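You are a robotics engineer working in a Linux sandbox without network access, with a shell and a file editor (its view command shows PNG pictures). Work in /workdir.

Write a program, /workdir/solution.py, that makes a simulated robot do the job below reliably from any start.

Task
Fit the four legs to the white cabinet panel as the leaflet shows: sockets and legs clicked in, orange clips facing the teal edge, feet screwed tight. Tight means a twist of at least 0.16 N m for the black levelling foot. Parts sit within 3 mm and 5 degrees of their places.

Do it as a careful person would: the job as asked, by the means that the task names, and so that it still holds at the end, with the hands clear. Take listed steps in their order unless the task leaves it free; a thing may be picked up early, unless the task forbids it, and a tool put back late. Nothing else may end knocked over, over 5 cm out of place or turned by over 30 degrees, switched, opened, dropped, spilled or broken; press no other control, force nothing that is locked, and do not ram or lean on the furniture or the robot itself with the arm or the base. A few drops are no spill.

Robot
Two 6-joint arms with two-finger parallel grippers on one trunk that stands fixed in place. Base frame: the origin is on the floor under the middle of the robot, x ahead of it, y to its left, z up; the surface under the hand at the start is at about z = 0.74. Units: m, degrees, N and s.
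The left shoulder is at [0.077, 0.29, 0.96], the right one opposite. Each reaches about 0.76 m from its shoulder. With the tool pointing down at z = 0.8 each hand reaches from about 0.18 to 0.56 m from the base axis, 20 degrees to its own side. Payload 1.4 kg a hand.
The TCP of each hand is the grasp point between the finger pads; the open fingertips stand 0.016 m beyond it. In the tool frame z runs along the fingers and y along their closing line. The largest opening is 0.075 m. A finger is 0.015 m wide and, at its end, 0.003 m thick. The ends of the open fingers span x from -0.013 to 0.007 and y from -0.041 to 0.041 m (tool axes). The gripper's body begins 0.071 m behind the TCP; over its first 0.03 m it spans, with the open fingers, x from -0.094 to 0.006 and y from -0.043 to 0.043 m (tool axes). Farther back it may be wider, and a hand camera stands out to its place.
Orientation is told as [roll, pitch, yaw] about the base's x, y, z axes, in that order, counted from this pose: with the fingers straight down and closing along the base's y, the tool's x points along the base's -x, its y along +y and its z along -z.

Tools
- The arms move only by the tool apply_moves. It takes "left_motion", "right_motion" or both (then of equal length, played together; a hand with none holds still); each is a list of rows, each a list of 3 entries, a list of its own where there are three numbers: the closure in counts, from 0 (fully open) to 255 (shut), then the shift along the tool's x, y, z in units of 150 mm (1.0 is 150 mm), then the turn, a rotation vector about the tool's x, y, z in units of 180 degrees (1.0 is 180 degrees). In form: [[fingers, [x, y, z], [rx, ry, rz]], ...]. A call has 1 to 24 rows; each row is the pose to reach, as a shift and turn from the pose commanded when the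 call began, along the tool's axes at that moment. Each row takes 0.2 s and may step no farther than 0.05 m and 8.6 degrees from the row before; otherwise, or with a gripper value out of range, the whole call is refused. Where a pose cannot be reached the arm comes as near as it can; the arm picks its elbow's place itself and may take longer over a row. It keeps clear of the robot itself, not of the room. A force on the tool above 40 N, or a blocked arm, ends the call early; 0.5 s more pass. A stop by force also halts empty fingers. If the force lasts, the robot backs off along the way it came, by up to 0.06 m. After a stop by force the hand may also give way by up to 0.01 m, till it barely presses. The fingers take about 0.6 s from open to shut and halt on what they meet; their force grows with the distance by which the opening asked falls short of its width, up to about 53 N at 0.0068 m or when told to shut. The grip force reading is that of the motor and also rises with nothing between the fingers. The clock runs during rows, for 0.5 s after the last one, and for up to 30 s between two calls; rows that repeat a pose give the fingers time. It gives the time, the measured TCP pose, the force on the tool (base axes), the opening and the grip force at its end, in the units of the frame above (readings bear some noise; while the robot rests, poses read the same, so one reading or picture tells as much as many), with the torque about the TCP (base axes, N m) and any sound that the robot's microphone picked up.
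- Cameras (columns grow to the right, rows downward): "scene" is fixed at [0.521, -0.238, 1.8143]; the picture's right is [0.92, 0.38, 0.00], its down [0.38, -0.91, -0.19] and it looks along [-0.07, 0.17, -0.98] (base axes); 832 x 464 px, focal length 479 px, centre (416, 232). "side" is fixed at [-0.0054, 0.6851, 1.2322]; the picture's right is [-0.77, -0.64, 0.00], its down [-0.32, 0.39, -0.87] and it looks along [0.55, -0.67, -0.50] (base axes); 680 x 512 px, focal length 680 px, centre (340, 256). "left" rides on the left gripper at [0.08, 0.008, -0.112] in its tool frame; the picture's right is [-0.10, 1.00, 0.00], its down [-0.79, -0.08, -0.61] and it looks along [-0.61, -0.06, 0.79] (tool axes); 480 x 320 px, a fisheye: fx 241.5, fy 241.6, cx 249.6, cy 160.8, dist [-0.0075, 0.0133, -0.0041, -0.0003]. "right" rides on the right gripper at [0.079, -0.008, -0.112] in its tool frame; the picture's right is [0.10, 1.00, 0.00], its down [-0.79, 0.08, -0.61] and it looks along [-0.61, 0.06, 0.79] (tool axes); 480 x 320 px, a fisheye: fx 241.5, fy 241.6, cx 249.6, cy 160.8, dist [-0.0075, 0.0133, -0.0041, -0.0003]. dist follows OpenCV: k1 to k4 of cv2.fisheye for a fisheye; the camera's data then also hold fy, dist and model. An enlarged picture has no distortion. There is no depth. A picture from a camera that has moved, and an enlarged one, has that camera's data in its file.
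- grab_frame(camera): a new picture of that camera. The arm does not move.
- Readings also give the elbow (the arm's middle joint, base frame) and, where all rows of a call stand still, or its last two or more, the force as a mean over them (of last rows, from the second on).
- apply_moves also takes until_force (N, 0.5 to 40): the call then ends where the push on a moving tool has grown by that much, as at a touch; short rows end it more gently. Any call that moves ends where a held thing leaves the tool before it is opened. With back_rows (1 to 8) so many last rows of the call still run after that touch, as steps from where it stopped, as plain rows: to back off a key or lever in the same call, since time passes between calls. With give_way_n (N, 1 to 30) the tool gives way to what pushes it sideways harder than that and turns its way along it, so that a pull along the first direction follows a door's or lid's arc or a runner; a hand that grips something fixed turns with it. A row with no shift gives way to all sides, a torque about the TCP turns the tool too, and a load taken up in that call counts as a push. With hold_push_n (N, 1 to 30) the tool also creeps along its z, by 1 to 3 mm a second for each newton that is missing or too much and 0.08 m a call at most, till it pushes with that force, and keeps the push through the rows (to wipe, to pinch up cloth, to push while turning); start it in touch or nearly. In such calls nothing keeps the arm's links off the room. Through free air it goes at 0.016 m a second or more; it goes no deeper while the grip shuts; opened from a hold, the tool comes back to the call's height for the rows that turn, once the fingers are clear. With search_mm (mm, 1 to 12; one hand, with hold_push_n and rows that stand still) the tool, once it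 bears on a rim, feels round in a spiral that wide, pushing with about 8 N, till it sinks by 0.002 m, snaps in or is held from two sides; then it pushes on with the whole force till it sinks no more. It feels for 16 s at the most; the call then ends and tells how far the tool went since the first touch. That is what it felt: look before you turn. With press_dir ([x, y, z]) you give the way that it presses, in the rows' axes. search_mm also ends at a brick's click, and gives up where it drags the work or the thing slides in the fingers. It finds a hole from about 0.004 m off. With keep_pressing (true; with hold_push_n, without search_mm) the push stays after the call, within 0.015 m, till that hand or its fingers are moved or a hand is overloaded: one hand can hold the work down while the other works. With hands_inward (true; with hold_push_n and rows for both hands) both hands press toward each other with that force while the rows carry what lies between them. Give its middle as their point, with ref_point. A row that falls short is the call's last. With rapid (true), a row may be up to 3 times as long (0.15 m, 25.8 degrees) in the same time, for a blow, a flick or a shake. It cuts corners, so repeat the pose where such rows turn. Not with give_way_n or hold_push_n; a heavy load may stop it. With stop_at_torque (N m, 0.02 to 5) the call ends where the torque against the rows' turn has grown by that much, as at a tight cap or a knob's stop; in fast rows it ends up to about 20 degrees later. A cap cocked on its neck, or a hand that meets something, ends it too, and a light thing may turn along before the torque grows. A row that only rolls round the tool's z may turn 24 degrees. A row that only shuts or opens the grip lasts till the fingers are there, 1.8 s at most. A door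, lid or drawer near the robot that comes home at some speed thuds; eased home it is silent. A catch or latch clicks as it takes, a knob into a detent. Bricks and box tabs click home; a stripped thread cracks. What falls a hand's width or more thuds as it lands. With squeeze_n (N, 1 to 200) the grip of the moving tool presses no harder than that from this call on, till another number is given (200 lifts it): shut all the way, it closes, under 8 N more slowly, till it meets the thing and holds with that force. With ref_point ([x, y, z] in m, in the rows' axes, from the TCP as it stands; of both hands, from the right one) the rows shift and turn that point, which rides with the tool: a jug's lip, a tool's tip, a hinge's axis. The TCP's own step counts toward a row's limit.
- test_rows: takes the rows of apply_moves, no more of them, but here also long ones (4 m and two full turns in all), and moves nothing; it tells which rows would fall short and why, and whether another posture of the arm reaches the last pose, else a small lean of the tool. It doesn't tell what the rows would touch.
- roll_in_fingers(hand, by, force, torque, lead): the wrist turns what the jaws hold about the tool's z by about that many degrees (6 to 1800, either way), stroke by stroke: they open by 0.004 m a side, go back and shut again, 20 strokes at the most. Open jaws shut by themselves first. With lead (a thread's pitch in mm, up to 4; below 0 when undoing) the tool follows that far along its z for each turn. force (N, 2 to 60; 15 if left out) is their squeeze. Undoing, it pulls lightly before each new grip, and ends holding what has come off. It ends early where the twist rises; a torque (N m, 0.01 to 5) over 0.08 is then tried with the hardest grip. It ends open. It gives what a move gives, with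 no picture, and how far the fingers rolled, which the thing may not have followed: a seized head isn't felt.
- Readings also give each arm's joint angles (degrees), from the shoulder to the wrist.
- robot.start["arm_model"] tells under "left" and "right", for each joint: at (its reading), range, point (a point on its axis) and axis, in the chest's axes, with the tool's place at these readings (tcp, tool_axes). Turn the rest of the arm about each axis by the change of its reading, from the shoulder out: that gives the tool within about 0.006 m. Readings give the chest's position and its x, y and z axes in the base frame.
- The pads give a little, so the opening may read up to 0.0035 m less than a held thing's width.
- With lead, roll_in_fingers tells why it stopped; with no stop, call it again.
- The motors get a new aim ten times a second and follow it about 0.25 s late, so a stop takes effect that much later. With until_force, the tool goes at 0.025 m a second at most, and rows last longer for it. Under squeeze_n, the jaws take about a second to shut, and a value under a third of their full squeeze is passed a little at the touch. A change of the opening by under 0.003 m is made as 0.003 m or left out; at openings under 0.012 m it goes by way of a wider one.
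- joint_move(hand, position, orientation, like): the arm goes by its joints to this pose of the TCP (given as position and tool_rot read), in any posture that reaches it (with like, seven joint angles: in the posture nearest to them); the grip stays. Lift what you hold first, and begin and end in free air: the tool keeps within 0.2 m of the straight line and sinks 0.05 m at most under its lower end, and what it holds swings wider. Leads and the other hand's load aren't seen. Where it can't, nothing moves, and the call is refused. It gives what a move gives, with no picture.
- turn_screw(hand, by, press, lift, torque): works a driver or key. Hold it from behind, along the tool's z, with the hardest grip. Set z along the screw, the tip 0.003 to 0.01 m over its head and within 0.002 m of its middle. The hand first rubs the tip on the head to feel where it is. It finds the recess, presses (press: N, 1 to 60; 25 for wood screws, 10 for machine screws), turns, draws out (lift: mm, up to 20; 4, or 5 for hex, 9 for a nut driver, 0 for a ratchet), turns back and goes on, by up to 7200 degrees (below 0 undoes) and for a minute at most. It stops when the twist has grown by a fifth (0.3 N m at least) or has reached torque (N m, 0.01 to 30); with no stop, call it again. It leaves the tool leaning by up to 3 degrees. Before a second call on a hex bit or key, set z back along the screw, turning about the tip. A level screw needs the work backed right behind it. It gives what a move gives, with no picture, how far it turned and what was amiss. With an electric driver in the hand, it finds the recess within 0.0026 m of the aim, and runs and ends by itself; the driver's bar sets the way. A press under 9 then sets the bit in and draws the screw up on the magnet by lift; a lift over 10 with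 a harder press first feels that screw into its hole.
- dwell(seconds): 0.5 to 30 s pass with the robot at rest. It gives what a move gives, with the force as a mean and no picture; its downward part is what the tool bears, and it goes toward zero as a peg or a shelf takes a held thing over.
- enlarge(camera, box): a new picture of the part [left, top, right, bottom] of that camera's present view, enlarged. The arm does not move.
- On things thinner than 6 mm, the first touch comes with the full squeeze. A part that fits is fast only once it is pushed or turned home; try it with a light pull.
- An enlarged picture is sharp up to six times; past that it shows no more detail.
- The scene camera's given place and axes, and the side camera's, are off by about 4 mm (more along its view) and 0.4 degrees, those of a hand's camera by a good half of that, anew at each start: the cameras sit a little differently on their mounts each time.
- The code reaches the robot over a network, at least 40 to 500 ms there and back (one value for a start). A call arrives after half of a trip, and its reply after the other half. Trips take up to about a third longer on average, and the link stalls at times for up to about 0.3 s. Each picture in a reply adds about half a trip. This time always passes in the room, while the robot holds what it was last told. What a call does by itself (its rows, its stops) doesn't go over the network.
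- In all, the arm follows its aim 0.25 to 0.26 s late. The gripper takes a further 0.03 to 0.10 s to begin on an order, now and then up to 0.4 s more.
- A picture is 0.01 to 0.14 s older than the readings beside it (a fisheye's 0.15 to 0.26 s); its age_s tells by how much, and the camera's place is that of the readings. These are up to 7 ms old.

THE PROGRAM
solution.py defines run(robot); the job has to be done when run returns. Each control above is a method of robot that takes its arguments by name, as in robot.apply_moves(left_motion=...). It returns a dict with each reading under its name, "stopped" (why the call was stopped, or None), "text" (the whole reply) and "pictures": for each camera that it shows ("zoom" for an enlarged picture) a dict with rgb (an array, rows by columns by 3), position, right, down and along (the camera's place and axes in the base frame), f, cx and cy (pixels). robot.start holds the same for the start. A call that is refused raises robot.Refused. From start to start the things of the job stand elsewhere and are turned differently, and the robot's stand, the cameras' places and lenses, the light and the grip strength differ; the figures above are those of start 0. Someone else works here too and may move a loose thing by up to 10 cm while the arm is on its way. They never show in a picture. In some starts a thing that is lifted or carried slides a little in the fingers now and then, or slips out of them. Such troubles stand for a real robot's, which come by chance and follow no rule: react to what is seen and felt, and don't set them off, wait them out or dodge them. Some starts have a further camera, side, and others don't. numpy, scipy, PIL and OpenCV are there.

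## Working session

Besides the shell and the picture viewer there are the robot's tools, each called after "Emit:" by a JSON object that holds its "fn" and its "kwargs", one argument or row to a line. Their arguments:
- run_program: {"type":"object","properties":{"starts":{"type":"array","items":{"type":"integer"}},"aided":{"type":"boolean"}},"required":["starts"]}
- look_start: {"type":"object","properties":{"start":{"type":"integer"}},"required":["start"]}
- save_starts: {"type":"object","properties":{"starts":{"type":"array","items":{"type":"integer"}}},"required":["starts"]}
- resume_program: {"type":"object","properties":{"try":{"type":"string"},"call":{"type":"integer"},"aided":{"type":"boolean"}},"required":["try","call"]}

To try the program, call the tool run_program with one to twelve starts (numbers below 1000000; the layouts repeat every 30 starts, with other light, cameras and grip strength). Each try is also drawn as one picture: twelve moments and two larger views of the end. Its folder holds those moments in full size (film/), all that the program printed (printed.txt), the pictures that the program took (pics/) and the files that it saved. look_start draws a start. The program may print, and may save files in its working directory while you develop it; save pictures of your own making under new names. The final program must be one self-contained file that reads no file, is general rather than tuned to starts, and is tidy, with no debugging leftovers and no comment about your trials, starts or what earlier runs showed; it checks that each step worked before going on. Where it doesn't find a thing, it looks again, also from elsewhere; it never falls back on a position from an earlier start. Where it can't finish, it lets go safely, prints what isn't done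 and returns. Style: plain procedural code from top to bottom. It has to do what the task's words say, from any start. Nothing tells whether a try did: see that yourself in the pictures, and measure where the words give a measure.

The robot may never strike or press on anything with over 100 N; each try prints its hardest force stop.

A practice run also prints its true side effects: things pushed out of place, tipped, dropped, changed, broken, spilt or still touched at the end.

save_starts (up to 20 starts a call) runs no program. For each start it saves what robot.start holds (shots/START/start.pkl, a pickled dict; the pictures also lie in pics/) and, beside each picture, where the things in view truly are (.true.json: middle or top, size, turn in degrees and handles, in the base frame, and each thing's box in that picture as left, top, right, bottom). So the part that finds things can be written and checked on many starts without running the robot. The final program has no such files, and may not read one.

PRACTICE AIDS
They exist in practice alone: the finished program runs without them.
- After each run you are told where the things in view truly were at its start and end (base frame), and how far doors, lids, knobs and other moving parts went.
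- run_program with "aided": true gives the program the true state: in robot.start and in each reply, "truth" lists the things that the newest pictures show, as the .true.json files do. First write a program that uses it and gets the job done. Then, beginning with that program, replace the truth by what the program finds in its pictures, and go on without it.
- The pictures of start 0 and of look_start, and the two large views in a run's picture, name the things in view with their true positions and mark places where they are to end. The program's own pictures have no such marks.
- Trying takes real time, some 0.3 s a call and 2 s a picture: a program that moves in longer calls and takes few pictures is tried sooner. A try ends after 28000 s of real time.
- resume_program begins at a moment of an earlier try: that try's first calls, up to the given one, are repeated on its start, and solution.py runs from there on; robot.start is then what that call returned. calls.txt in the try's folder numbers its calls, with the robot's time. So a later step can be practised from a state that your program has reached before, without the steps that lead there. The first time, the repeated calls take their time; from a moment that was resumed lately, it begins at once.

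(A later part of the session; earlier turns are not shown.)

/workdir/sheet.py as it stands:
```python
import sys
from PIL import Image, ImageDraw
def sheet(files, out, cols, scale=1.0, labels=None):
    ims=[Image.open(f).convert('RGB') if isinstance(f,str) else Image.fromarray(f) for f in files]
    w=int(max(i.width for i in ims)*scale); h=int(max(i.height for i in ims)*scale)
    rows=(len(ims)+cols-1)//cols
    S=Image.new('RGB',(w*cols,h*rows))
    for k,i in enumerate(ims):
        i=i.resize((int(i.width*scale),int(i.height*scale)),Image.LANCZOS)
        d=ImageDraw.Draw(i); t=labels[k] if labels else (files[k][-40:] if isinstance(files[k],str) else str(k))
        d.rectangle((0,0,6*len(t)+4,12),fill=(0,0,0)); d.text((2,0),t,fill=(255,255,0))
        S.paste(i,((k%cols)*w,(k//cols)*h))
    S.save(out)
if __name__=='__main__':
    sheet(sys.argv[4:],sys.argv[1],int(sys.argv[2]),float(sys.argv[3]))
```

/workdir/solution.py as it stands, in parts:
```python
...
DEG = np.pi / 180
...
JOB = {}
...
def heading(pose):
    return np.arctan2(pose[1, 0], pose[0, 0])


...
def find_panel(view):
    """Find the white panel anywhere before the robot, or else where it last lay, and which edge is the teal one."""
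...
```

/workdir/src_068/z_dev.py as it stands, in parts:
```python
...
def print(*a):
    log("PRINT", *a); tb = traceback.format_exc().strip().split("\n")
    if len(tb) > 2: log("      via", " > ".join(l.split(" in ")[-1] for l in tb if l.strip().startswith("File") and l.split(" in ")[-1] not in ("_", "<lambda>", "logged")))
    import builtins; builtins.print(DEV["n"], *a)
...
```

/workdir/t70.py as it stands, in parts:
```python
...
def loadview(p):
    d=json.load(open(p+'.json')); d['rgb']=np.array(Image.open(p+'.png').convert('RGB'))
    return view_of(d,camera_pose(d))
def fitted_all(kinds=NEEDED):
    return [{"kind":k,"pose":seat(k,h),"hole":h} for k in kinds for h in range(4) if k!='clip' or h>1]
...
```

Emit:
{"fn": "run_program", "kwargs": {
  "starts": [269,245,246,248,249,250,251,252,253,254,256,257],
  "aided": false
}}

```text
start 269: the program ran to its end; ended at 1990 s after 1027 calls; force stops 0; side effects: none; picture: runs/068_start269/film.png
truly, at the start (base frame, m): white cabinet panel middle [0.42, 0.031, 0.749], turned -93.0 degrees; orange plinth clip middle [0.714, 0.306, 0.748], turned -48.0 degrees; orange plinth clip middle [0.596, -0.291, 0.748], turned -104.0 degrees; black leg socket middle [0.324, 0.36, 0.76], turned 122.0 degrees; grey cabinet leg middle [0.591, 0.244, 0.756], turned -85.0 degrees; black levelling foot middle [0.477, 0.37, 0.757], turned -1.0 degrees; black leg socket middle [0.48, -0.182, 0.764], turned -90.0 degrees; grey cabinet leg middle [0.277, -0.252, 0.756], turned -11.0 degrees; black levelling foot middle [0.355, -0.175, 0.757], turned -75.0 degrees; black leg socket middle [0.505, 0.241, 0.764], turned -93.0 degrees; grey cabinet leg middle [0.55, 0.375, 0.756], turned 24.0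 degrees; black levelling foot middle [0.269, 0.257, 0.757], turned 48.0 degrees; black leg socket middle [0.422, -0.314, 0.76], turned 50.0 degrees; grey cabinet leg middle [0.703, -0.277, 0.756], turned -73.0 degrees; black levelling foot middle [0.321, -0.366, 0.757], turned -12.0 degrees; socket rack middle [0.525, -0.182, 0.748], turned -90.0 degrees
truly, at the end (base frame, m): white cabinet panel middle [0.415, 0.032, 0.749], turned -94.0 degrees; orange plinth clip middle [0.342, 0.142, 0.794], turned -95.0 degrees; orange plinth clip middle [0.328, -0.067, 0.794], turned -93.0 degrees; black leg socket middle [0.351, 0.142, 0.766], turned 22.0 degrees; grey cabinet leg middle [0.486, -0.078, 0.813], turned -166.0 degrees; black levelling foot middle [0.5, 0.132, 0.859], turned 20.0 degrees; black leg socket middle [0.486, -0.078, 0.766], turned 111.0 degrees; grey cabinet leg middle [0.351, 0.142, 0.813], turned -33.0 degrees; black levelling foot middle [0.486, -0.078, 0.859], turned 147.0 degrees; black leg socket middle [0.5, 0.132, 0.766], turned 122.0 degrees; grey cabinet leg middle [0.5, 0.132, 0.813], turned 130.0 degrees; black levelling foot middle [0.336, -0.067, 0.859], turned -166.0 degrees; black leg socket middle [0.336, -0.067, 0.766], turned 36.0 degrees; grey cabinet leg middle [0.336, -0.067, 0.813], turned -64.0 degrees; black levelling foot middle [0.351, 0.142, 0.859], turned 66.0 degrees; shelf pin box middle [0.324, -0.618, 0.903], turned -86.0 degrees
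All done.

start 245: the program ran to its end; ended at 2869 s after 1397 calls; force stops 0; side effects: none; picture: runs/068_start245/film.png
truly, at the start (base frame, m): white cabinet panel middle [0.571, -0.086, 0.749], turned -90.0 degrees; orange plinth clip middle [0.716, 0.229, 0.748], turned 100.0 degrees; orange plinth clip middle [0.665, -0.404, 0.748], turned -138.0 degrees; black leg socket middle [0.49, 0.139, 0.764], turned -86.0 degrees; grey cabinet leg middle [0.499, 0.253, 0.756], turned -155.0 degrees; black levelling foot middle [0.355, 0.18, 0.757], turned -131.0 degrees; black leg socket middle [0.358, -0.25, 0.76], turned -147.0 degrees; grey cabinet leg middle [0.37, -0.41, 0.756], turned 133.0 degrees; black levelling foot middle [0.777, -0.383, 0.757], turned 128.0 degrees; black leg socket middle [0.58, 0.145, 0.764], turned -86.0 degrees; grey cabinet leg middle [0.624, 0.254, 0.756], turned -11.0 degrees; black levelling foot middle [0.442, 0.225, 0.757], turned -90.0 degrees; black leg socket middle [0.451, -0.297, 0.76], turned 95.0 degrees; grey cabinet leg middle [0.528, -0.412, 0.756], turned -122.0 degrees; black levelling foot middle [0.393, -0.078, 0.757], turned 76.0 degrees; socket rack middle [0.585, -0.297, 0.748], turned -90.0 degrees
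truly, at the end (base frame, m): white cabinet panel middle [0.57, -0.091, 0.749], turned -90.0 degrees; orange plinth clip middle [0.488, -0.196, 0.794], turned -91.0 degrees; orange plinth clip middle [0.489, 0.013, 0.794], turned -88.0 degrees; black leg socket middle [0.498, 0.014, 0.766], turned -16.0 degrees; grey cabinet leg middle [0.648, 0.014, 0.813], turned -175.0 degrees; black levelling foot middle [0.498, -0.196, 0.859], turned -139.0 degrees; black leg socket middle [0.498, -0.196, 0.766], turned -115.0 degrees; grey cabinet leg middle [0.498, 0.014, 0.813], turned 4.0 degrees; black levelling foot middle [0.648, 0.014, 0.859], turned 179.0 degrees; black leg socket middle [0.648, 0.014, 0.766], turned -31.0 degrees; grey cabinet leg middle [0.498, -0.196, 0.813], turned -112.0 degrees; black levelling foot middle [0.498, 0.014, 0.859], turned -133.0 degrees; black leg socket middle [0.648, -0.196, 0.766], turned -135.0 degrees; grey cabinet leg middle [0.648, -0.196, 0.813], turned 174.0 degrees; black levelling foot middle [0.648, -0.196, 0.859], turned -9.0 degrees; shelf pin box middle [0.424, -0.718, 0.903], turned -86.0 degrees
Setback: no clear way for the left arm.
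Setback: the leg is not where it was.
Setback: the right arm stopped: stopped in row 5 (right hand): the held thing left the tool; the commanded pose is now the measured one.
All done.

start 246: the program ran to its end; ended at 2003 s after 1074 calls; force stops 0; side effects: none; picture: runs/068_start246/film.png
truly, at the start (base frame, m): white cabinet panel middle [0.402, 0.02, 0.749], turned -90.0 degrees; orange plinth clip middle [0.5, 0.36, 0.748], turned 121.0 degrees; orange plinth clip middle [0.484, -0.306, 0.748], turned 168.0 degrees; black leg socket middle [0.399, 0.323, 0.76], turned 152.0 degrees; grey cabinet leg middle [0.671, 0.278, 0.756], turned 65.0 degrees; black levelling foot middle [0.221, 0.178, 0.757], turned -177.0 degrees; black leg socket middle [0.429, -0.212, 0.764], turned -80.0 degrees; grey cabinet leg middle [0.235, -0.058, 0.756], turned 162.0 degrees; black levelling foot middle [0.229, -0.202, 0.757], turned 16.0 degrees; black leg socket middle [0.561, 0.228, 0.76], turned 81.0 degrees; grey cabinet leg middle [0.618, 0.379, 0.756], turned -112.0 degrees; black levelling foot middle [0.23, 0.351, 0.757], turned 59.0 degrees; black leg socket middle [0.637, -0.307, 0.76], turned 157.0 degrees; grey cabinet leg middle [0.324, -0.207, 0.756], turned -34.0 degrees; black levelling foot middle [0.233, -0.292, 0.757], turned 18.0 degrees; socket rack middle [0.474, -0.204, 0.748], turned -80.0 degrees
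truly, at the end (base frame, m): white cabinet panel middle [0.399, 0.021, 0.749], turned -90.0 degrees; orange plinth clip middle [0.319, 0.126, 0.794], turned -91.0 degrees; orange plinth clip middle [0.318, -0.084, 0.794], turned -90.0 degrees; black leg socket middle [0.478, 0.125, 0.766], turned -163.0 degrees; grey cabinet leg middle [0.328, 0.126, 0.813], turned -78.0 degrees; black levelling foot middle [0.478, 0.125, 0.859], turned 3.0 degrees; black leg socket middle [0.476, -0.085, 0.766], turned 111.0 degrees; grey cabinet leg middle [0.476, -0.085, 0.813], turned 71.0 degrees; black levelling foot middle [0.476, -0.085, 0.859], turned 173.0 degrees; black leg socket middle [0.328, 0.126, 0.766], turned 29.0 degrees; grey cabinet leg middle [0.478, 0.125, 0.813], turned -131.0 degrees; black levelling foot middle [0.328, 0.126, 0.859], turned -179.0 degrees; black leg socket middle [0.326, -0.084, 0.766], turned -104.0 degrees; grey cabinet leg middle [0.326, -0.084, 0.813], turned 65.0 degrees; black levelling foot middle [0.326, -0.084, 0.859], turned -76.0 degrees; shelf pin box middle [0.274, -0.618, 0.903], turned -86.0 degrees
Setback: the socket is not where it was.
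All done.

start 248: the program ran to its end; ended at 2499 s after 1242 calls; force stops 0; side effects: none; picture: runs/068_start248/film.png
truly, at the start (base frame, m): white cabinet panel middle [0.552, -0.08, 0.749], turned -90.0 degrees; orange plinth clip middle [0.654, 0.226, 0.748], turned 29.0 degrees; orange plinth clip middle [0.756, -0.409, 0.748], turned -68.0 degrees; black leg socket middle [0.487, 0.122, 0.764], turned -90.0 degrees; grey cabinet leg middle [0.438, 0.262, 0.756], turned 157.0 degrees; black levelling foot middle [0.337, 0.081, 0.757], turned -116.0 degrees; black leg socket middle [0.488, -0.389, 0.76], turned -88.0 degrees; grey cabinet leg middle [0.674, -0.432, 0.756], turned 177.0 degrees; black levelling foot middle [0.361, -0.395, 0.757], turned 1.0 degrees; black leg socket middle [0.524, 0.266, 0.76], turned -92.0 degrees; grey cabinet leg middle [0.727, 0.001, 0.756], turned 7.0 degrees; black levelling foot middle [0.373, 0.217, 0.757], turned 65.0 degrees; black leg socket middle [0.436, -0.28, 0.76], turned -82.0 degrees; grey cabinet leg middle [0.71, -0.297, 0.756], turned -1.0 degrees; black levelling foot middle [0.371, -0.166, 0.757], turned 115.0 degrees; socket rack middle [0.532, 0.122, 0.748], turned -90.0 degrees
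truly, at the end (base frame, m): white cabinet panel middle [0.542, -0.08, 0.749], turned -92.0 degrees; orange plinth clip middle [0.457, -0.182, 0.794], turned -93.0 degrees; orange plinth clip middle [0.464, 0.028, 0.794], turned -93.0 degrees; black leg socket middle [0.624, 0.022, 0.766], turned 148.0 degrees; grey cabinet leg middle [0.617, -0.187, 0.813], turned 127.0 degrees; black levelling foot middle [0.624, 0.022, 0.859], turned -84.0 degrees; black leg socket middle [0.467, -0.182, 0.766], turned 11.0 degrees; grey cabinet leg middle [0.474, 0.028, 0.813], turned -118.0 degrees; black levelling foot middle [0.467, -0.182, 0.859], turned 103.0 degrees; black leg socket middle [0.474, 0.028, 0.766], turned -97.0 degrees; grey cabinet leg middle [0.624, 0.022, 0.813], turned -167.0 degrees; black levelling foot middle [0.474, 0.028, 0.859], turned 84.0 degrees; black leg socket middle [0.617, -0.187, 0.766], turned -95.0 degrees; grey cabinet leg middle [0.467, -0.182, 0.813], turned 171.0 degrees; black levelling foot middle [0.617, -0.187, 0.859], turned 133.0 degrees; shelf pin box middle [0.424, -0.718, 0.903], turned -86.0 degrees
All done.

start 249: the program ran to its end; ended at 2590 s after 1414 calls; force stops 0; side effects: none; picture: runs/068_start249/film.png
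truly, at the start (base frame, m): white cabinet panel middle [0.524, 0.07, 0.749], turned -91.0 degrees; orange plinth clip middle [0.585, 0.385, 0.748], turned -137.0 degrees; orange plinth clip middle [0.73, -0.27, 0.748], turned 25.0 degrees; black leg socket middle [0.332, 0.292, 0.76], turned -1.0 degrees; grey cabinet leg middle [0.746, 0.391, 0.756], turned 109.0 degrees; black levelling foot middle [0.446, 0.372, 0.757], turned 167.0 degrees; black leg socket middle [0.675, -0.175, 0.76], turned -141.0 degrees; grey cabinet leg middle [0.359, -0.291, 0.756], turned -108.0 degrees; black levelling foot middle [0.342, 0.0, 0.757], turned 82.0 degrees; black leg socket middle [0.62, 0.274, 0.764], turned -90.0 degrees; grey cabinet leg middle [0.35, 0.182, 0.756], turned 76.0 degrees; black levelling foot middle [0.335, 0.369, 0.757], turned 10.0 degrees; black leg socket middle [0.476, -0.202, 0.76], turned -78.0 degrees; grey cabinet leg middle [0.506, -0.298, 0.756], turned 143.0 degrees; black levelling foot middle [0.35, -0.21, 0.757], turned -172.0 degrees; socket rack middle [0.528, -0.142, 0.748], turned -89.0 degrees
truly, at the end (base frame, m): white cabinet panel middle [0.521, 0.068, 0.749], turned -91.0 degrees; orange plinth clip middle [0.438, -0.035, 0.794], turned -92.0 degrees; orange plinth clip middle [0.444, 0.175, 0.794], turned -91.0 degrees; black leg socket middle [0.446, -0.036, 0.766], turned -97.0 degrees; grey cabinet leg middle [0.446, -0.036, 0.813], turned 134.0 degrees; black levelling foot middle [0.602, 0.17, 0.859], turned 95.0 degrees; black leg socket middle [0.452, 0.174, 0.766], turned -46.0 degrees; grey cabinet leg middle [0.602, 0.17, 0.813], turned 115.0 degrees; black levelling foot middle [0.596, -0.039, 0.859],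 turned 18.0 degrees; black leg socket middle [0.602, 0.17, 0.766], turned -112.0 degrees; grey cabinet leg middle [0.596, -0.039, 0.813], turned 159.0 degrees; black levelling foot middle [0.452, 0.174, 0.859], turned -2.0 degrees; black leg socket middle [0.596, -0.039, 0.766], turned -44.0 degrees; grey cabinet leg middle [0.452, 0.174, 0.813], turned 17.0 degrees; black levelling foot middle [0.446, -0.036, 0.859], turned 31.0 degrees; shelf pin box middle [0.374, -0.568, 0.903], turned -86.0 degrees
Setback: the socket is not where it was.
Setback: the fingers missed the leg.
Setback: the fingers missed the leg.
All done.

start 250: the program ran to its end; ended at 2033 s after 989 calls; force stops 0; side effects: none; picture: runs/068_start250/film.png
truly, at the start (base frame, m): white cabinet panel middle [0.395, -0.039, 0.749], turned -89.0 degrees; orange plinth clip middle [0.532, 0.298, 0.748], turned 8.0 degrees; orange plinth clip middle [0.531, -0.272, 0.748], turned -136.0 degrees; black leg socket middle [0.39, 0.187, 0.764], turned -90.0 degrees; grey cabinet leg middle [0.269, 0.167, 0.756], turned 94.0 degrees; black levelling foot middle [0.454, 0.287, 0.757], turned 173.0 degrees; black leg socket middle [0.345, -0.242, 0.764], turned -94.0 degrees; grey cabinet leg middle [0.395, -0.32, 0.756], turned -81.0 degrees; black levelling foot middle [0.186, -0.18, 0.757], turned 26.0 degrees; black leg socket middle [0.558, 0.216, 0.76], turned 83.0 degrees; grey cabinet leg middle [0.343, 0.348, 0.756], turned -121.0 degrees; black levelling foot middle [0.289, 0.244, 0.757], turned -4.0 degrees; black leg socket middle [0.435, -0.247, 0.764], turned -94.0 degrees; grey cabinet leg middle [0.694, -0.266, 0.756], turned 58.0 degrees; black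 levelling foot middle [0.245, -0.281, 0.757], turned -102.0 degrees; socket rack middle [0.39, -0.245, 0.748], turned -94.0 degrees
truly, at the end (base frame, m): white cabinet panel middle [0.394, -0.042, 0.749], turned -90.0 degrees; orange plinth clip middle [0.313, 0.063, 0.794], turned -91.0 degrees; orange plinth clip middle [0.313, -0.146, 0.794], turned -89.0 degrees; black leg socket middle [0.472, 0.063, 0.766], turned -86.0 degrees; grey cabinet leg middle [0.472, 0.063, 0.813], turned 150.0 degrees; black levelling foot middle [0.472, 0.063, 0.859], turned -166.0 degrees; black leg socket middle [0.321, -0.146, 0.766], turned -49.0 degrees; grey cabinet leg middle [0.471, -0.147, 0.813], turned -84.0 degrees; black levelling foot middle [0.321, -0.146, 0.859], turned 121.0 degrees; black leg socket middle [0.322, 0.064, 0.766], turned 83.0 degrees; grey cabinet leg middle [0.322, 0.064, 0.813], turned 60.0 degrees; black levelling foot middle [0.322, 0.064, 0.859], turned -10.0 degrees; black leg socket middle [0.471, -0.147, 0.766], turned -133.0 degrees; grey cabinet leg middle [0.321, -0.146, 0.813], turned 71.0 degrees; black levelling foot middle [0.471, -0.147, 0.859], turned 112.0 degrees; shelf pin box middle [0.274, -0.668, 0.903], turned -86.0 degrees
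Setback: the leg is not where it was.
All done.

start 251: the program ran to its end; ended at 2294 s after 1078 calls; force stops 0; side effects: none; picture: runs/068_start251/film.png
truly, at the start (base frame, m): white cabinet panel middle [0.452, -0.03, 0.749], turned -90.0 degrees; orange plinth clip middle [0.58, 0.308, 0.748], turned -58.0 degrees; orange plinth clip middle [0.607, -0.302, 0.748], turned 159.0 degrees; black leg socket middle [0.44, 0.187, 0.764], turned -90.0 degrees; grey cabinet leg middle [0.467, 0.285, 0.756], turned 163.0 degrees; black levelling foot middle [0.288, 0.302, 0.757], turned 66.0 degrees; black leg socket middle [0.278, -0.204, 0.76], turned -26.0 degrees; grey cabinet leg middle [0.246, -0.313, 0.756], turned -55.0 degrees; black levelling foot middle [0.287, -0.057, 0.757], turned 91.0 degrees; black leg socket middle [0.53, 0.187, 0.764], turned -90.0 degrees; grey cabinet leg middle [0.283, 0.179, 0.756], turned 147.0 degrees; black levelling foot middle [0.668, 0.281, 0.757], turned 167.0 degrees; black leg socket middle [0.564, -0.383, 0.76], turned -81.0 degrees; grey cabinet leg middle [0.456, -0.389, 0.756], turned -126.0 degrees; black levelling foot middle [0.388, -0.348, 0.757], turned -87.0 degrees; socket rack middle [0.485, -0.247, 0.748], turned -90.0 degrees
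truly, at the end (base frame, m): white cabinet panel middle [0.449, -0.026, 0.749], turned -92.0 degrees; orange plinth clip middle [0.371, 0.081, 0.794], turned -92.0 degrees; orange plinth clip middle [0.364, -0.129, 0.794], turned -91.0 degrees; black leg socket middle [0.381, 0.081, 0.766], turned 44.0 degrees; grey cabinet leg middle [0.53, 0.076, 0.813], turned -142.0 degrees; black levelling foot middle [0.381, 0.081, 0.859], turned 46.0 degrees; black leg socket middle [0.523, -0.134, 0.766], turned -103.0 degrees; grey cabinet leg middle [0.373, -0.128, 0.813], turned 139.0 degrees; black levelling foot middle [0.53, 0.076, 0.859], turned 150.0 degrees; black leg socket middle [0.53, 0.076, 0.766], turned -72.0 degrees; grey cabinet leg middle [0.381, 0.081, 0.813], turned 92.0 degrees; black levelling foot middle [0.373, -0.128, 0.859], turned 119.0 degrees; black leg socket middle [0.373, -0.128, 0.766], turned -106.0 degrees; grey cabinet leg middle [0.523, -0.134, 0.813], turned 123.0 degrees; black levelling foot middle [0.523, -0.134, 0.859], turned 29.0 degrees; shelf pin box middle [0.324, -0.668, 0.903], turned -86.0 degrees
Setback: the right hand is held up.
All done.

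start 252: the program ran to its end; ended at 2531 s after 1244 calls; force stops 0; side effects: none; picture: runs/068_start252/film.png
truly, at the start (base frame, m): white cabinet panel middle [0.418, -0.039, 0.749], turned -92.0 degrees; orange plinth clip middle [0.598, 0.305, 0.748], turned -138.0 degrees; orange plinth clip middle [0.486, -0.326, 0.748], turned -111.0 degrees; black leg socket middle [0.469, 0.2, 0.764], turned -85.0 degrees; grey cabinet leg middle [0.422, 0.325, 0.756], turned 55.0 degrees; black levelling foot middle [0.314, 0.177, 0.757], turned 168.0 degrees; black leg socket middle [0.659, -0.261, 0.76], turned -93.0 degrees; grey cabinet leg middle [0.516, -0.398, 0.756], turned 75.0 degrees; black levelling foot middle [0.35, -0.286, 0.757], turned -171.0 degrees; black leg socket middle [0.616, 0.209, 0.76], turned 85.0 degrees; grey cabinet leg middle [0.389, 0.196, 0.756], turned -154.0 degrees; black levelling foot middle [0.318, 0.306, 0.757], turned 4.0 degrees; black leg socket middle [0.53, -0.247, 0.764], turned -90.0 degrees; grey cabinet leg middle [0.283, -0.4, 0.756], turned 112.0 degrees; black levelling foot middle [0.377, -0.381, 0.757], turned 177.0 degrees; bar handle middle [0.401, -0.517, 0.894], turned -91.0 degrees
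truly, at the end (base frame, m): white cabinet panel middle [0.414, -0.038, 0.749], turned -92.0 degrees; orange plinth clip middle [0.335, 0.069, 0.794], turned -91.0 degrees; orange plinth clip middle [0.329, -0.14, 0.794], turned -93.0 degrees; black leg socket middle [0.495, 0.065, 0.766], turned 67.0 degrees; grey cabinet leg middle [0.488, -0.145, 0.813], turned 73.0 degrees; black levelling foot middle [0.495, 0.065, 0.859], turned -169.0 degrees; black leg socket middle [0.345, 0.069, 0.766], turned 35.0 degrees; grey cabinet leg middle [0.339, -0.14, 0.813], turned 146.0 degrees; black levelling foot middle [0.488, -0.145, 0.859], turned 168.0 degrees; black leg socket middle [0.338, -0.14, 0.766], turned -17.0 degrees; grey cabinet leg middle [0.495, 0.065, 0.813], turned 133.0 degrees; black levelling foot middle [0.345, 0.069, 0.859], turned 37.0 degrees; black leg socket middle [0.488, -0.145, 0.766], turned -86.0 degrees; grey cabinet leg middle [0.345, 0.069, 0.813], turned 24.0 degrees; black levelling foot middle [0.339, -0.14, 0.859], turned 98.0 degrees; shelf pin box middle [0.324, -0.668, 0.903], turned -86.0 degrees
Setback: the panel is not where it was.
Setback: the panel is not where it was.
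All done.

start 253: the program ran to its end; ended at 2199 s after 1140 calls; force stops 0; side effects: none; picture: runs/068_start253/film.png
truly, at the start (base frame, m): white cabinet panel middle [0.535, -0.139, 0.749], turned -95.0 degrees; orange plinth clip middle [0.709, 0.235, 0.748], turned 122.0 degrees; orange plinth clip middle [0.361, -0.449, 0.748], turned -60.0 degrees; black leg socket middle [0.561, 0.208, 0.76], turned 56.0 degrees; grey cabinet leg middle [0.313, 0.137, 0.756], turned -112.0 degrees; black levelling foot middle [0.295, 0.011, 0.757], turned -55.0 degrees; black leg socket middle [0.332, -0.199, 0.76], turned 51.0 degrees; grey cabinet leg middle [0.496, -0.446, 0.756], turned -21.0 degrees; black levelling foot middle [0.401, -0.348, 0.757], turned -102.0 degrees; black leg socket middle [0.668, 0.142, 0.76], turned 66.0 degrees; grey cabinet leg middle [0.408, 0.109, 0.756], turned 145.0 degrees; black levelling foot middle [0.372, 0.228, 0.757], turned 14.0 degrees; black leg socket middle [0.58, -0.347, 0.764], turned -90.0 degrees; grey cabinet leg middle [0.712, -0.46, 0.756], turned -133.0 degrees; black levelling foot middle [0.319, -0.31, 0.757], turned -80.0 degrees; socket rack middle [0.535, -0.347, 0.748], turned -90.0 degrees
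truly, at the end (base frame, m): white cabinet panel middle [0.533, -0.138, 0.749], turned -98.0 degrees; orange plinth clip middle [0.44, -0.231, 0.794], turned -98.0 degrees; orange plinth clip middle [0.467, -0.023, 0.794], turned -97.0 degrees; black leg socket middle [0.476, -0.024, 0.766], turned 53.0 degrees; grey cabinet leg middle [0.476, -0.024, 0.813], turned 137.0 degrees; black levelling foot middle [0.625, -0.044, 0.859], turned -156.0 degrees; black leg socket middle [0.597, -0.252, 0.766], turned 10.0 degrees; grey cabinet leg middle [0.597, -0.252, 0.813], turned 112.0 degrees; black levelling foot middle [0.597, -0.252, 0.859], turned -88.0 degrees; black leg socket middle [0.448, -0.232, 0.766], turned 49.0 degrees; grey cabinet leg middle [0.625, -0.044, 0.813], turned 116.0 degrees; black levelling foot middle [0.448, -0.232, 0.859], turned -64.0 degrees; black leg socket middle [0.625, -0.044, 0.766], turned -151.0 degrees; grey cabinet leg middle [0.448, -0.232, 0.813], turned 119.0 degrees; black levelling foot middle [0.476, -0.024, 0.859], turned 96.0 degrees; bar handle middle [0.451, -0.617, 0.894], turned -91.0 degrees
Setback: the socket is not where it was.
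All done.

start 254: the program ran to its end; ended at 2135 s after 1138 calls; force stops 0; side effects: none; picture: runs/068_start254/film.png
truly, at the start (base frame, m): white cabinet panel middle [0.474, 0.056, 0.749], turned 1.0 degrees; orange plinth clip middle [0.759, 0.355, 0.748], turned -58.0 degrees; orange plinth clip middle [0.687, -0.269, 0.748], turned 11.0 degrees; black leg socket middle [0.577, 0.316, 0.76], turned -75.0 degrees; grey cabinet leg middle [0.46, 0.4, 0.756], turned -79.0 degrees; black levelling foot middle [0.386, 0.251, 0.757], turned 93.0 degrees; black leg socket middle [0.314, -0.218, 0.76], turned 110.0 degrees; grey cabinet leg middle [0.334, -0.116, 0.756], turned -58.0 degrees; black levelling foot middle [0.396, -0.226, 0.757], turned 90.0 degrees; black leg socket middle [0.487, 0.315, 0.76], turned -90.0 degrees; grey cabinet leg middle [0.304, 0.344, 0.756], turned 47.0 degrees; black levelling foot middle [0.373, 0.338, 0.757], turned -82.0 degrees; black leg socket middle [0.477, -0.118, 0.76], turned 72.0 degrees; grey cabinet leg middle [0.591, -0.298, 0.756], turned -126.0 degrees; black levelling foot middle [0.324, -0.317, 0.757], turned -168.0 degrees; socket rack middle [0.535, -0.197, 0.748], turned -90.0 degrees
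truly, at the end (base frame, m): white cabinet panel middle [0.475, 0.063, 0.749], turned 0.0 degrees; orange plinth clip middle [0.371, -0.018, 0.794], turned 0.0 degrees; orange plinth clip middle [0.58, -0.017, 0.794], turned 0.0 degrees; black leg socket middle [0.58, 0.141, 0.766], turned -125.0 degrees; grey cabinet leg middle [0.58, 0.141, 0.813], turned 120.0 degrees; black levelling foot middle [0.58, 0.141, 0.859], turned 150.0 degrees; black leg socket middle [0.371, -0.01, 0.766], turned -44.0 degrees; grey cabinet leg middle [0.581, -0.009, 0.813], turned -160.0 degrees; black levelling foot middle [0.581, -0.009, 0.859], turned 108.0 degrees; black leg socket middle [0.37, 0.14, 0.766], turned 146.0 degrees; grey cabinet leg middle [0.371, -0.01, 0.813], turned -138.0 degrees; black levelling foot middle [0.37, 0.14, 0.859], turned -34.0 degrees; black leg socket middle [0.581, -0.009, 0.766], turned 73.0 degrees; grey cabinet leg middle [0.37, 0.14, 0.813], turned 117.0 degrees; black levelling foot middle [0.371, -0.01, 0.859], turned -43.0 degrees; shelf pin box middle [0.374, -0.618, 0.903], turned -86.0 degrees
All done.

start 256: the program ran to its end; ended at 2073 s after 1164 calls; force stops 0; side effects: none; picture: runs/068_start256/film.png
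truly, at the start (base frame, m): white cabinet panel middle [0.517, 0.071, 0.749], turned -93.0 degrees; orange plinth clip middle [0.728, 0.347, 0.748], turned 55.0 degrees; orange plinth clip middle [0.7, -0.195, 0.748], turned -103.0 degrees; black leg socket middle [0.425, 0.291, 0.76], turned -99.0 degrees; grey cabinet leg middle [0.338, 0.227, 0.756], turned -168.0 degrees; black levelling foot middle [0.322, 0.342, 0.757], turned -127.0 degrees; black leg socket middle [0.49, -0.147, 0.764], turned -90.0 degrees; grey cabinet leg middle [0.488, -0.3, 0.756], turned -90.0 degrees; black levelling foot middle [0.337, -0.143, 0.757], turned 120.0 degrees; black leg socket middle [0.559, 0.401, 0.76], turned -11.0 degrees; grey cabinet leg middle [0.458, 0.465, 0.756], turned 107.0 degrees; black levelling foot middle [0.424, 0.373, 0.757], turned -15.0 degrees; black leg socket middle [0.658, -0.275, 0.76], turned 3.0 degrees; grey cabinet leg middle [0.469, -0.24, 0.756], turned -92.0 degrees; black levelling foot middle [0.359, -0.237, 0.757], turned -133.0 degrees; shelf pin box middle [0.374, -0.568, 0.903], turned -86.0 degrees
truly, at the end (base frame, m): white cabinet panel middle [0.511, 0.069, 0.749], turned -95.0 degrees; orange plinth clip middle [0.439, 0.181, 0.794], turned -95.0 degrees; orange plinth clip middle [0.421, -0.028, 0.794], turned -94.0 degrees; black leg socket middle [0.597, 0.168, 0.766], turned -138.0 degrees; grey cabinet leg middle [0.58, -0.042, 0.813], turned 143.0 degrees; black levelling foot middle [0.448, 0.18, 0.859], turned -171.0 degrees; black leg socket middle [0.58, -0.042, 0.766], turned 4.0 degrees; grey cabinet leg middle [0.43, -0.03, 0.813], turned 131.0 degrees; black levelling foot middle [0.58, -0.042, 0.859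], turned 81.0 degrees; black leg socket middle [0.43, -0.03, 0.766], turned -70.0 degrees; grey cabinet leg middle [0.597, 0.168, 0.813], turned 180.0 degrees; black levelling foot middle [0.597, 0.168, 0.859], turned -95.0 degrees; black leg socket middle [0.448, 0.18, 0.766], turned 33.0 degrees; grey cabinet leg middle [0.448, 0.18, 0.813], turned -167.0 degrees; black levelling foot middle [0.43, -0.03, 0.859], turned 153.0 degrees; shelf pin box middle [0.374, -0.568, 0.903], turned -86.0 degrees
All done.

start 257: the program ran to its end; ended at 2723 s after 1464 calls; force stops 0; side effects: none; picture: runs/068_start257/film.png
truly, at the start (base frame, m): white cabinet panel middle [0.459, 0.054, 0.749], turned -180.0 degrees; orange plinth clip middle [0.552, 0.267, 0.748], turned -66.0 degrees; orange plinth clip middle [0.625, -0.355, 0.748], turned -90.0 degrees; black leg socket middle [0.372, 0.231, 0.764], turned -87.0 degrees; grey cabinet leg middle [0.259, 0.342, 0.756], turned -84.0 degrees; black levelling foot middle [0.285, 0.251, 0.757], turned 90.0 degrees; black leg socket middle [0.406, -0.23, 0.764], turned -78.0 degrees; grey cabinet leg middle [0.614, -0.282, 0.756], turned -119.0 degrees; black levelling foot middle [0.28, -0.141, 0.757], turned 5.0 degrees; black leg socket middle [0.649, 0.277, 0.76], turned -162.0 degrees; grey cabinet leg middle [0.332, 0.397, 0.756], turned -114.0 degrees; black levelling foot middle [0.342, 0.325, 0.757], turned -90.0 degrees; black leg socket middle [0.487, -0.121, 0.76], turned -13.0 degrees; grey cabinet leg middle [0.456, -0.35, 0.756], turned -130.0 degrees; black levelling foot middle [0.312, -0.247, 0.757], turned 150.0 degrees; socket rack middle [0.45, -0.221, 0.748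], turned -78.0 degrees
truly, at the end (base frame, m): white cabinet panel middle [0.456, 0.009, 0.749], turned -174.0 degrees; orange plinth clip middle [0.551, 0.102, 0.794], turned -172.0 degrees; orange plinth clip middle [0.343, 0.079, 0.794], turned -174.0 degrees; black leg socket middle [0.552, 0.092, 0.766], turned 70.0 degrees; grey cabinet leg middle [0.344, 0.069, 0.813], turned 68.0 degrees; black levelling foot middle [0.361, -0.08, 0.859], turned 31.0 degrees; black leg socket middle [0.361, -0.08, 0.766], turned -1.0 degrees; grey cabinet leg middle [0.361, -0.08, 0.813], turned -51.0 degrees; black levelling foot middle [0.569, -0.057, 0.859], turned -50.0 degrees; black leg socket middle [0.344, 0.069, 0.766], turned 129.0 degrees; grey cabinet leg middle [0.569, -0.057, 0.813], turned 161.0 degrees; black levelling foot middle [0.552, 0.092, 0.859], turned 172.0 degrees; black leg socket middle [0.569, -0.057, 0.766], turned 93.0 degrees; grey cabinet leg middle [0.552, 0.092, 0.813], turned -154.0 degrees; black levelling foot middle [0.344, 0.069, 0.859], turned 48.0 degrees; shelf pin box middle [0.324, -0.618, 0.903], turned -86.0 degrees
Setback: the right arm stopped: stopped in row 9 (right hand): the held thing left the tool; the commanded pose is now the measured one.
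Setback: the leg does not stand in its place.
Setback: the foot is not where it was.
Setback: the left hand is held up.
Setback: the left hand is held up.
Setback: the left hand is held up.
All done.
```

```bash
cd /workdir && cmp solution.py solution_068.py && ls runs/068_start257/pics | grep scene.png | sort -n | tr '\n' ' '; echo; grep grab_frame runs/068_start257/calls.txt | awk '{printf "%s(%s) ",$1,$2}'; echo; cat > t74.py <<'E'
import sys,re
exec(open('t70.py').read().split("if __name__")[0])
run=sys.argv[1]
ps=sorted(glob.glob('runs/%s/pics/*_scene.png'%run),key=lambda p:int(re.findall(r'(\d+)_scene',p)[0]))[1:]
calls=[l.split()[0] for l in open('runs/%s/calls.txt'%run) if 'grab_frame' in l]
JOB.update(panel={'kind':'panel','pose':np.eye(4)},fitted=[],fixtures=[])
for k,(p,c) in enumerate(zip(ps,calls)):
    try: find_panel(loadview(p[:-4]))
    except Setback: print('?',end=' ')
    P=JOB['panel']['pose']; print(k+1,'call',c,p[-14:],'%.3f %.3f %.1f'%(*P[:2,3],heading(P)/DEG))
    JOB['fitted']=fitted_all(['socket','leg']) if k>3 else []
E
python t74.py 068_start257
```

```text
000_scene.png 003_scene.png 094_scene.png 144_scene.png 182_scene.png 216_scene.png 258_scene.png 305_scene.png 351_scene.png 397_scene.png 460_scene.png 486_scene.png 528_scene.png 599_scene.png 731_scene.png 878_scene.png 900_scene.png 1030_scene.png 1071_scene.png 1098_scene.png 1118_scene.png 1128_scene.png 1150_scene.png 1187_scene.png 1221_scene.png 1245_scene.png 1266_scene.png 1291_scene.png 1316_scene.png 1440_scene.png 1521_scene.png 
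3(4.1) 75(123.8) 118(202.3) 152(269.5) 183(326.2) 222(392.3) 266(468.3) 310(547.1) 354(619.6) 415(721.7) 440(767.7) 481(832.6) 550(960.6) 678(1246.5) 821(1535.8) 843(1572.0) 971(1817.7) 1012(1887.8) 1039(1934.5) 1059(1968.7) 1069(1990.3) 1091(2028.2) 1128(2099.9) 1162(2160.3) 1186(2203.1) 1207(2242.2) 1232(2289.6) 1257(2334.4) 1380(2563.9) 1460(2720.8) 
1 call 3 /003_scene.png 0.466 0.052 90.0
2 call 75 /094_scene.png 0.466 0.052 90.0
3 call 118 /144_scene.png 0.465 0.053 90.0
4 call 152 /182_scene.png 0.465 0.053 89.9
5 call 183 /216_scene.png 0.465 0.052 89.9
6 call 222 /258_scene.png 0.464 0.052 90.1
7 call 266 /305_scene.png 0.465 0.052 90.1
8 call 310 /351_scene.png 0.465 0.052 90.1
9 call 354 /397_scene.png 0.464 0.052 90.1
10 call 415 /460_scene.png 0.465 0.052 90.0
11 call 440 /486_scene.png 0.465 0.052 90.0
12 call 481 /528_scene.png 0.464 0.052 90.1
13 call 550 /599_scene.png 0.464 0.052 90.1
14 call 678 /731_scene.png 0.465 0.050 90.6
15 call 821 /878_scene.png 0.467 0.051 89.5
16 call 843 /900_scene.png 0.467 0.051 89.5
17 call 971 1030_scene.png 0.465 0.052 88.8
18 call 1012 1071_scene.png 0.464 0.007 96.4
19 call 1039 1098_scene.png 0.463 0.007 96.4
20 call 1059 1118_scene.png 0.463 0.007 96.5
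21 call 1069 1128_scene.png 0.463 0.007 96.5
22 call 1091 1150_scene.png 0.463 0.007 96.5
23 call 1128 1187_scene.png 0.463 0.007 96.5
24 call 1162 1221_scene.png 0.463 0.007 96.5
25 call 1186 1245_scene.png 0.463 0.007 96.5
26 call 1207 1266_scene.png 0.463 0.007 96.5
27 call 1232 1291_scene.png 0.463 0.007 96.5
28 call 1257 1316_scene.png 0.464 0.007 96.5
29 call 1380 1440_scene.png 0.463 0.008 96.2
30 call 1460 1521_scene.png 0.463 0.008 96.2
```

View /workdir/runs/068_start257/film.png

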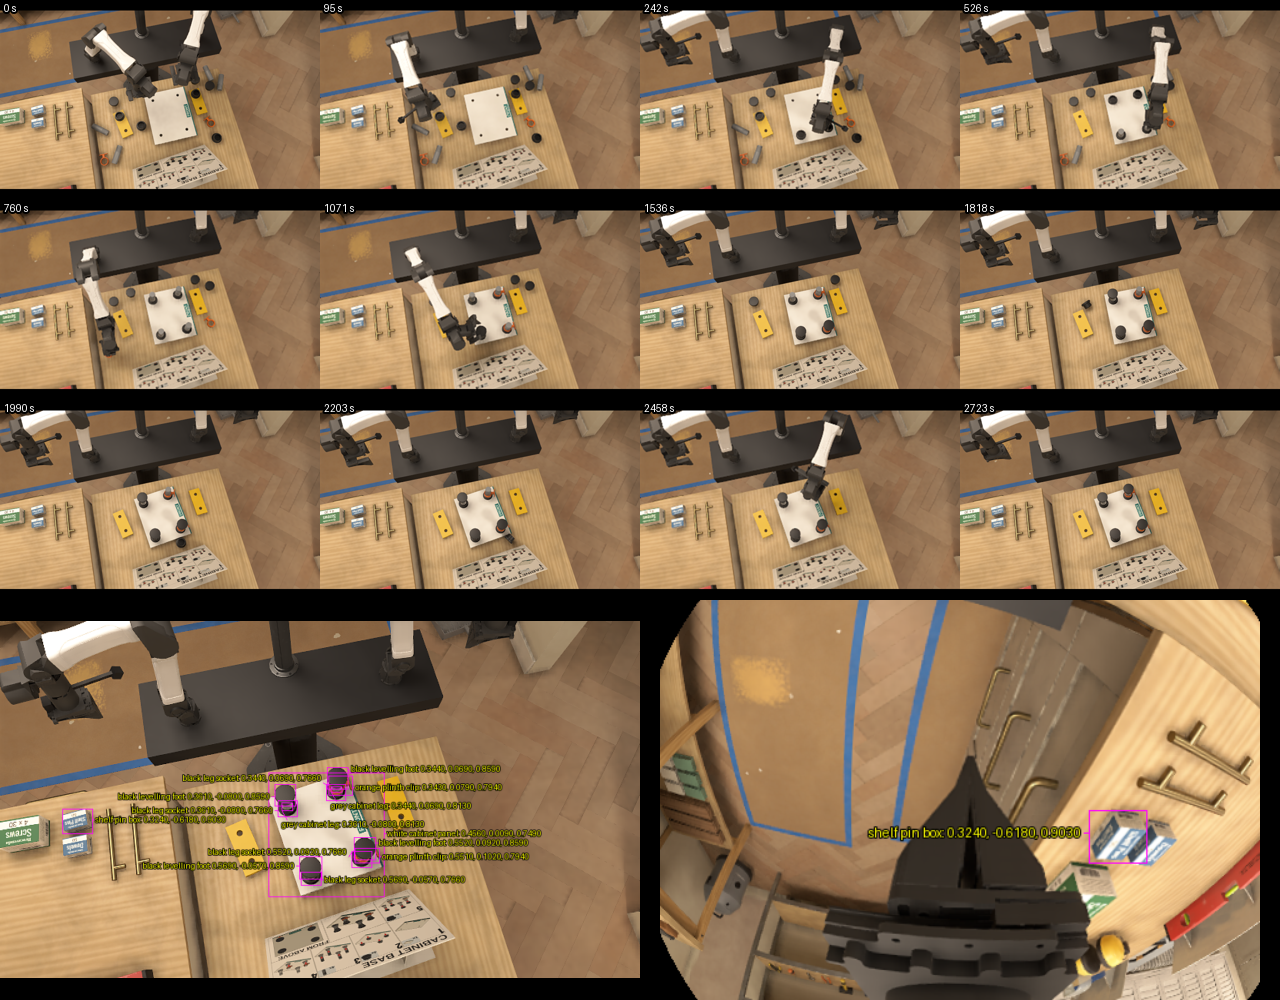

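```bash
cd /workdir && sed -n 971,1013p runs/068_start257/calls.txt | awk '{printf "%s:%s:%s ",$1,$2,substr($4,1,5)}'; echo; ls runs/068_start257/pics/*.png | sed 's/.*\///' | sort -n | awk -F_ '$1>=1030 && $1<=1072' | tr '\n' ' '; ls runs/068_start257/film; python - <<'E'
import glob,re
from sheet import sheet
fs=[f for f in sorted(glob.glob('runs/068_start257/pics/*.png'),key=lambda p:int(re.findall(r'/(\d+)_',p)[-1])) if 1030<=int(re.findall(r'/(\d+)_',f)[-1])<=1071]
from PIL import Image
import numpy as np
ims=[]
for f in fs:
    i=Image.open(f).convert('RGB'); i.thumbnail((480,360)); ims.append(np.array(i))
sheet(ims,'o.png',4,1.0,[f[-14:] for f in fs])
E
```

```text
971:1817.7:grab_ 972:1819.4:enlar 973:1819.5:enlar 974:1819.6:enlar 975:1819.7:enlar 976:1825.8:apply 977:1826.9:dwell 978:1827.0:enlar 979:1829.1:apply 980:1830.7:apply 981:1832.2:apply 982:1833.8:apply 983:1835.3:apply 984:1836.9:apply 985:1838.5:apply 986:1840.0:apply 987:1840.1:enlar 988:1846.1:apply 989:1848.5:apply 990:1849.5:dwell 991:1849.6:enlar 992:1850.2:enlar 993:1850.3:enlar 994:1856.1:apply 995:1860.9:apply 996:1861.9:dwell 997:1862.0:enlar 998:1864.1:apply 999:1865.7:apply 1000:1867.2:apply 1001:1868.8:apply 1002:1870.5:apply 1003:1872.1:apply 1004:1873.7:apply 1005:1875.2:apply 1006:1876.8:apply 1007:1878.4:apply 1008:1879.9:apply 1009:1885.4:apply 1010:1886.9:apply 1011:1887.7:joint 1012:1887.8:grab_ 1013:1889.3:enlar 
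1030_scene.png 1031_zoom.png 1032_zoom.png 1033_zoom.png 1034_zoom.png 1037_zoom.png 1046_zoom.png 1050_zoom.png 1051_zoom.png 1052_zoom.png 1056_zoom.png 1071_scene.png 1072_zoom.png 00_0s.png
01_95s.png
02_242s.png
03_526s.png
04_760s.png
05_1071s.png
06_1536s.png
07_1818s.png
08_1990s.png
09_2203s.png
10_2458s.png
11_2723s.png
```

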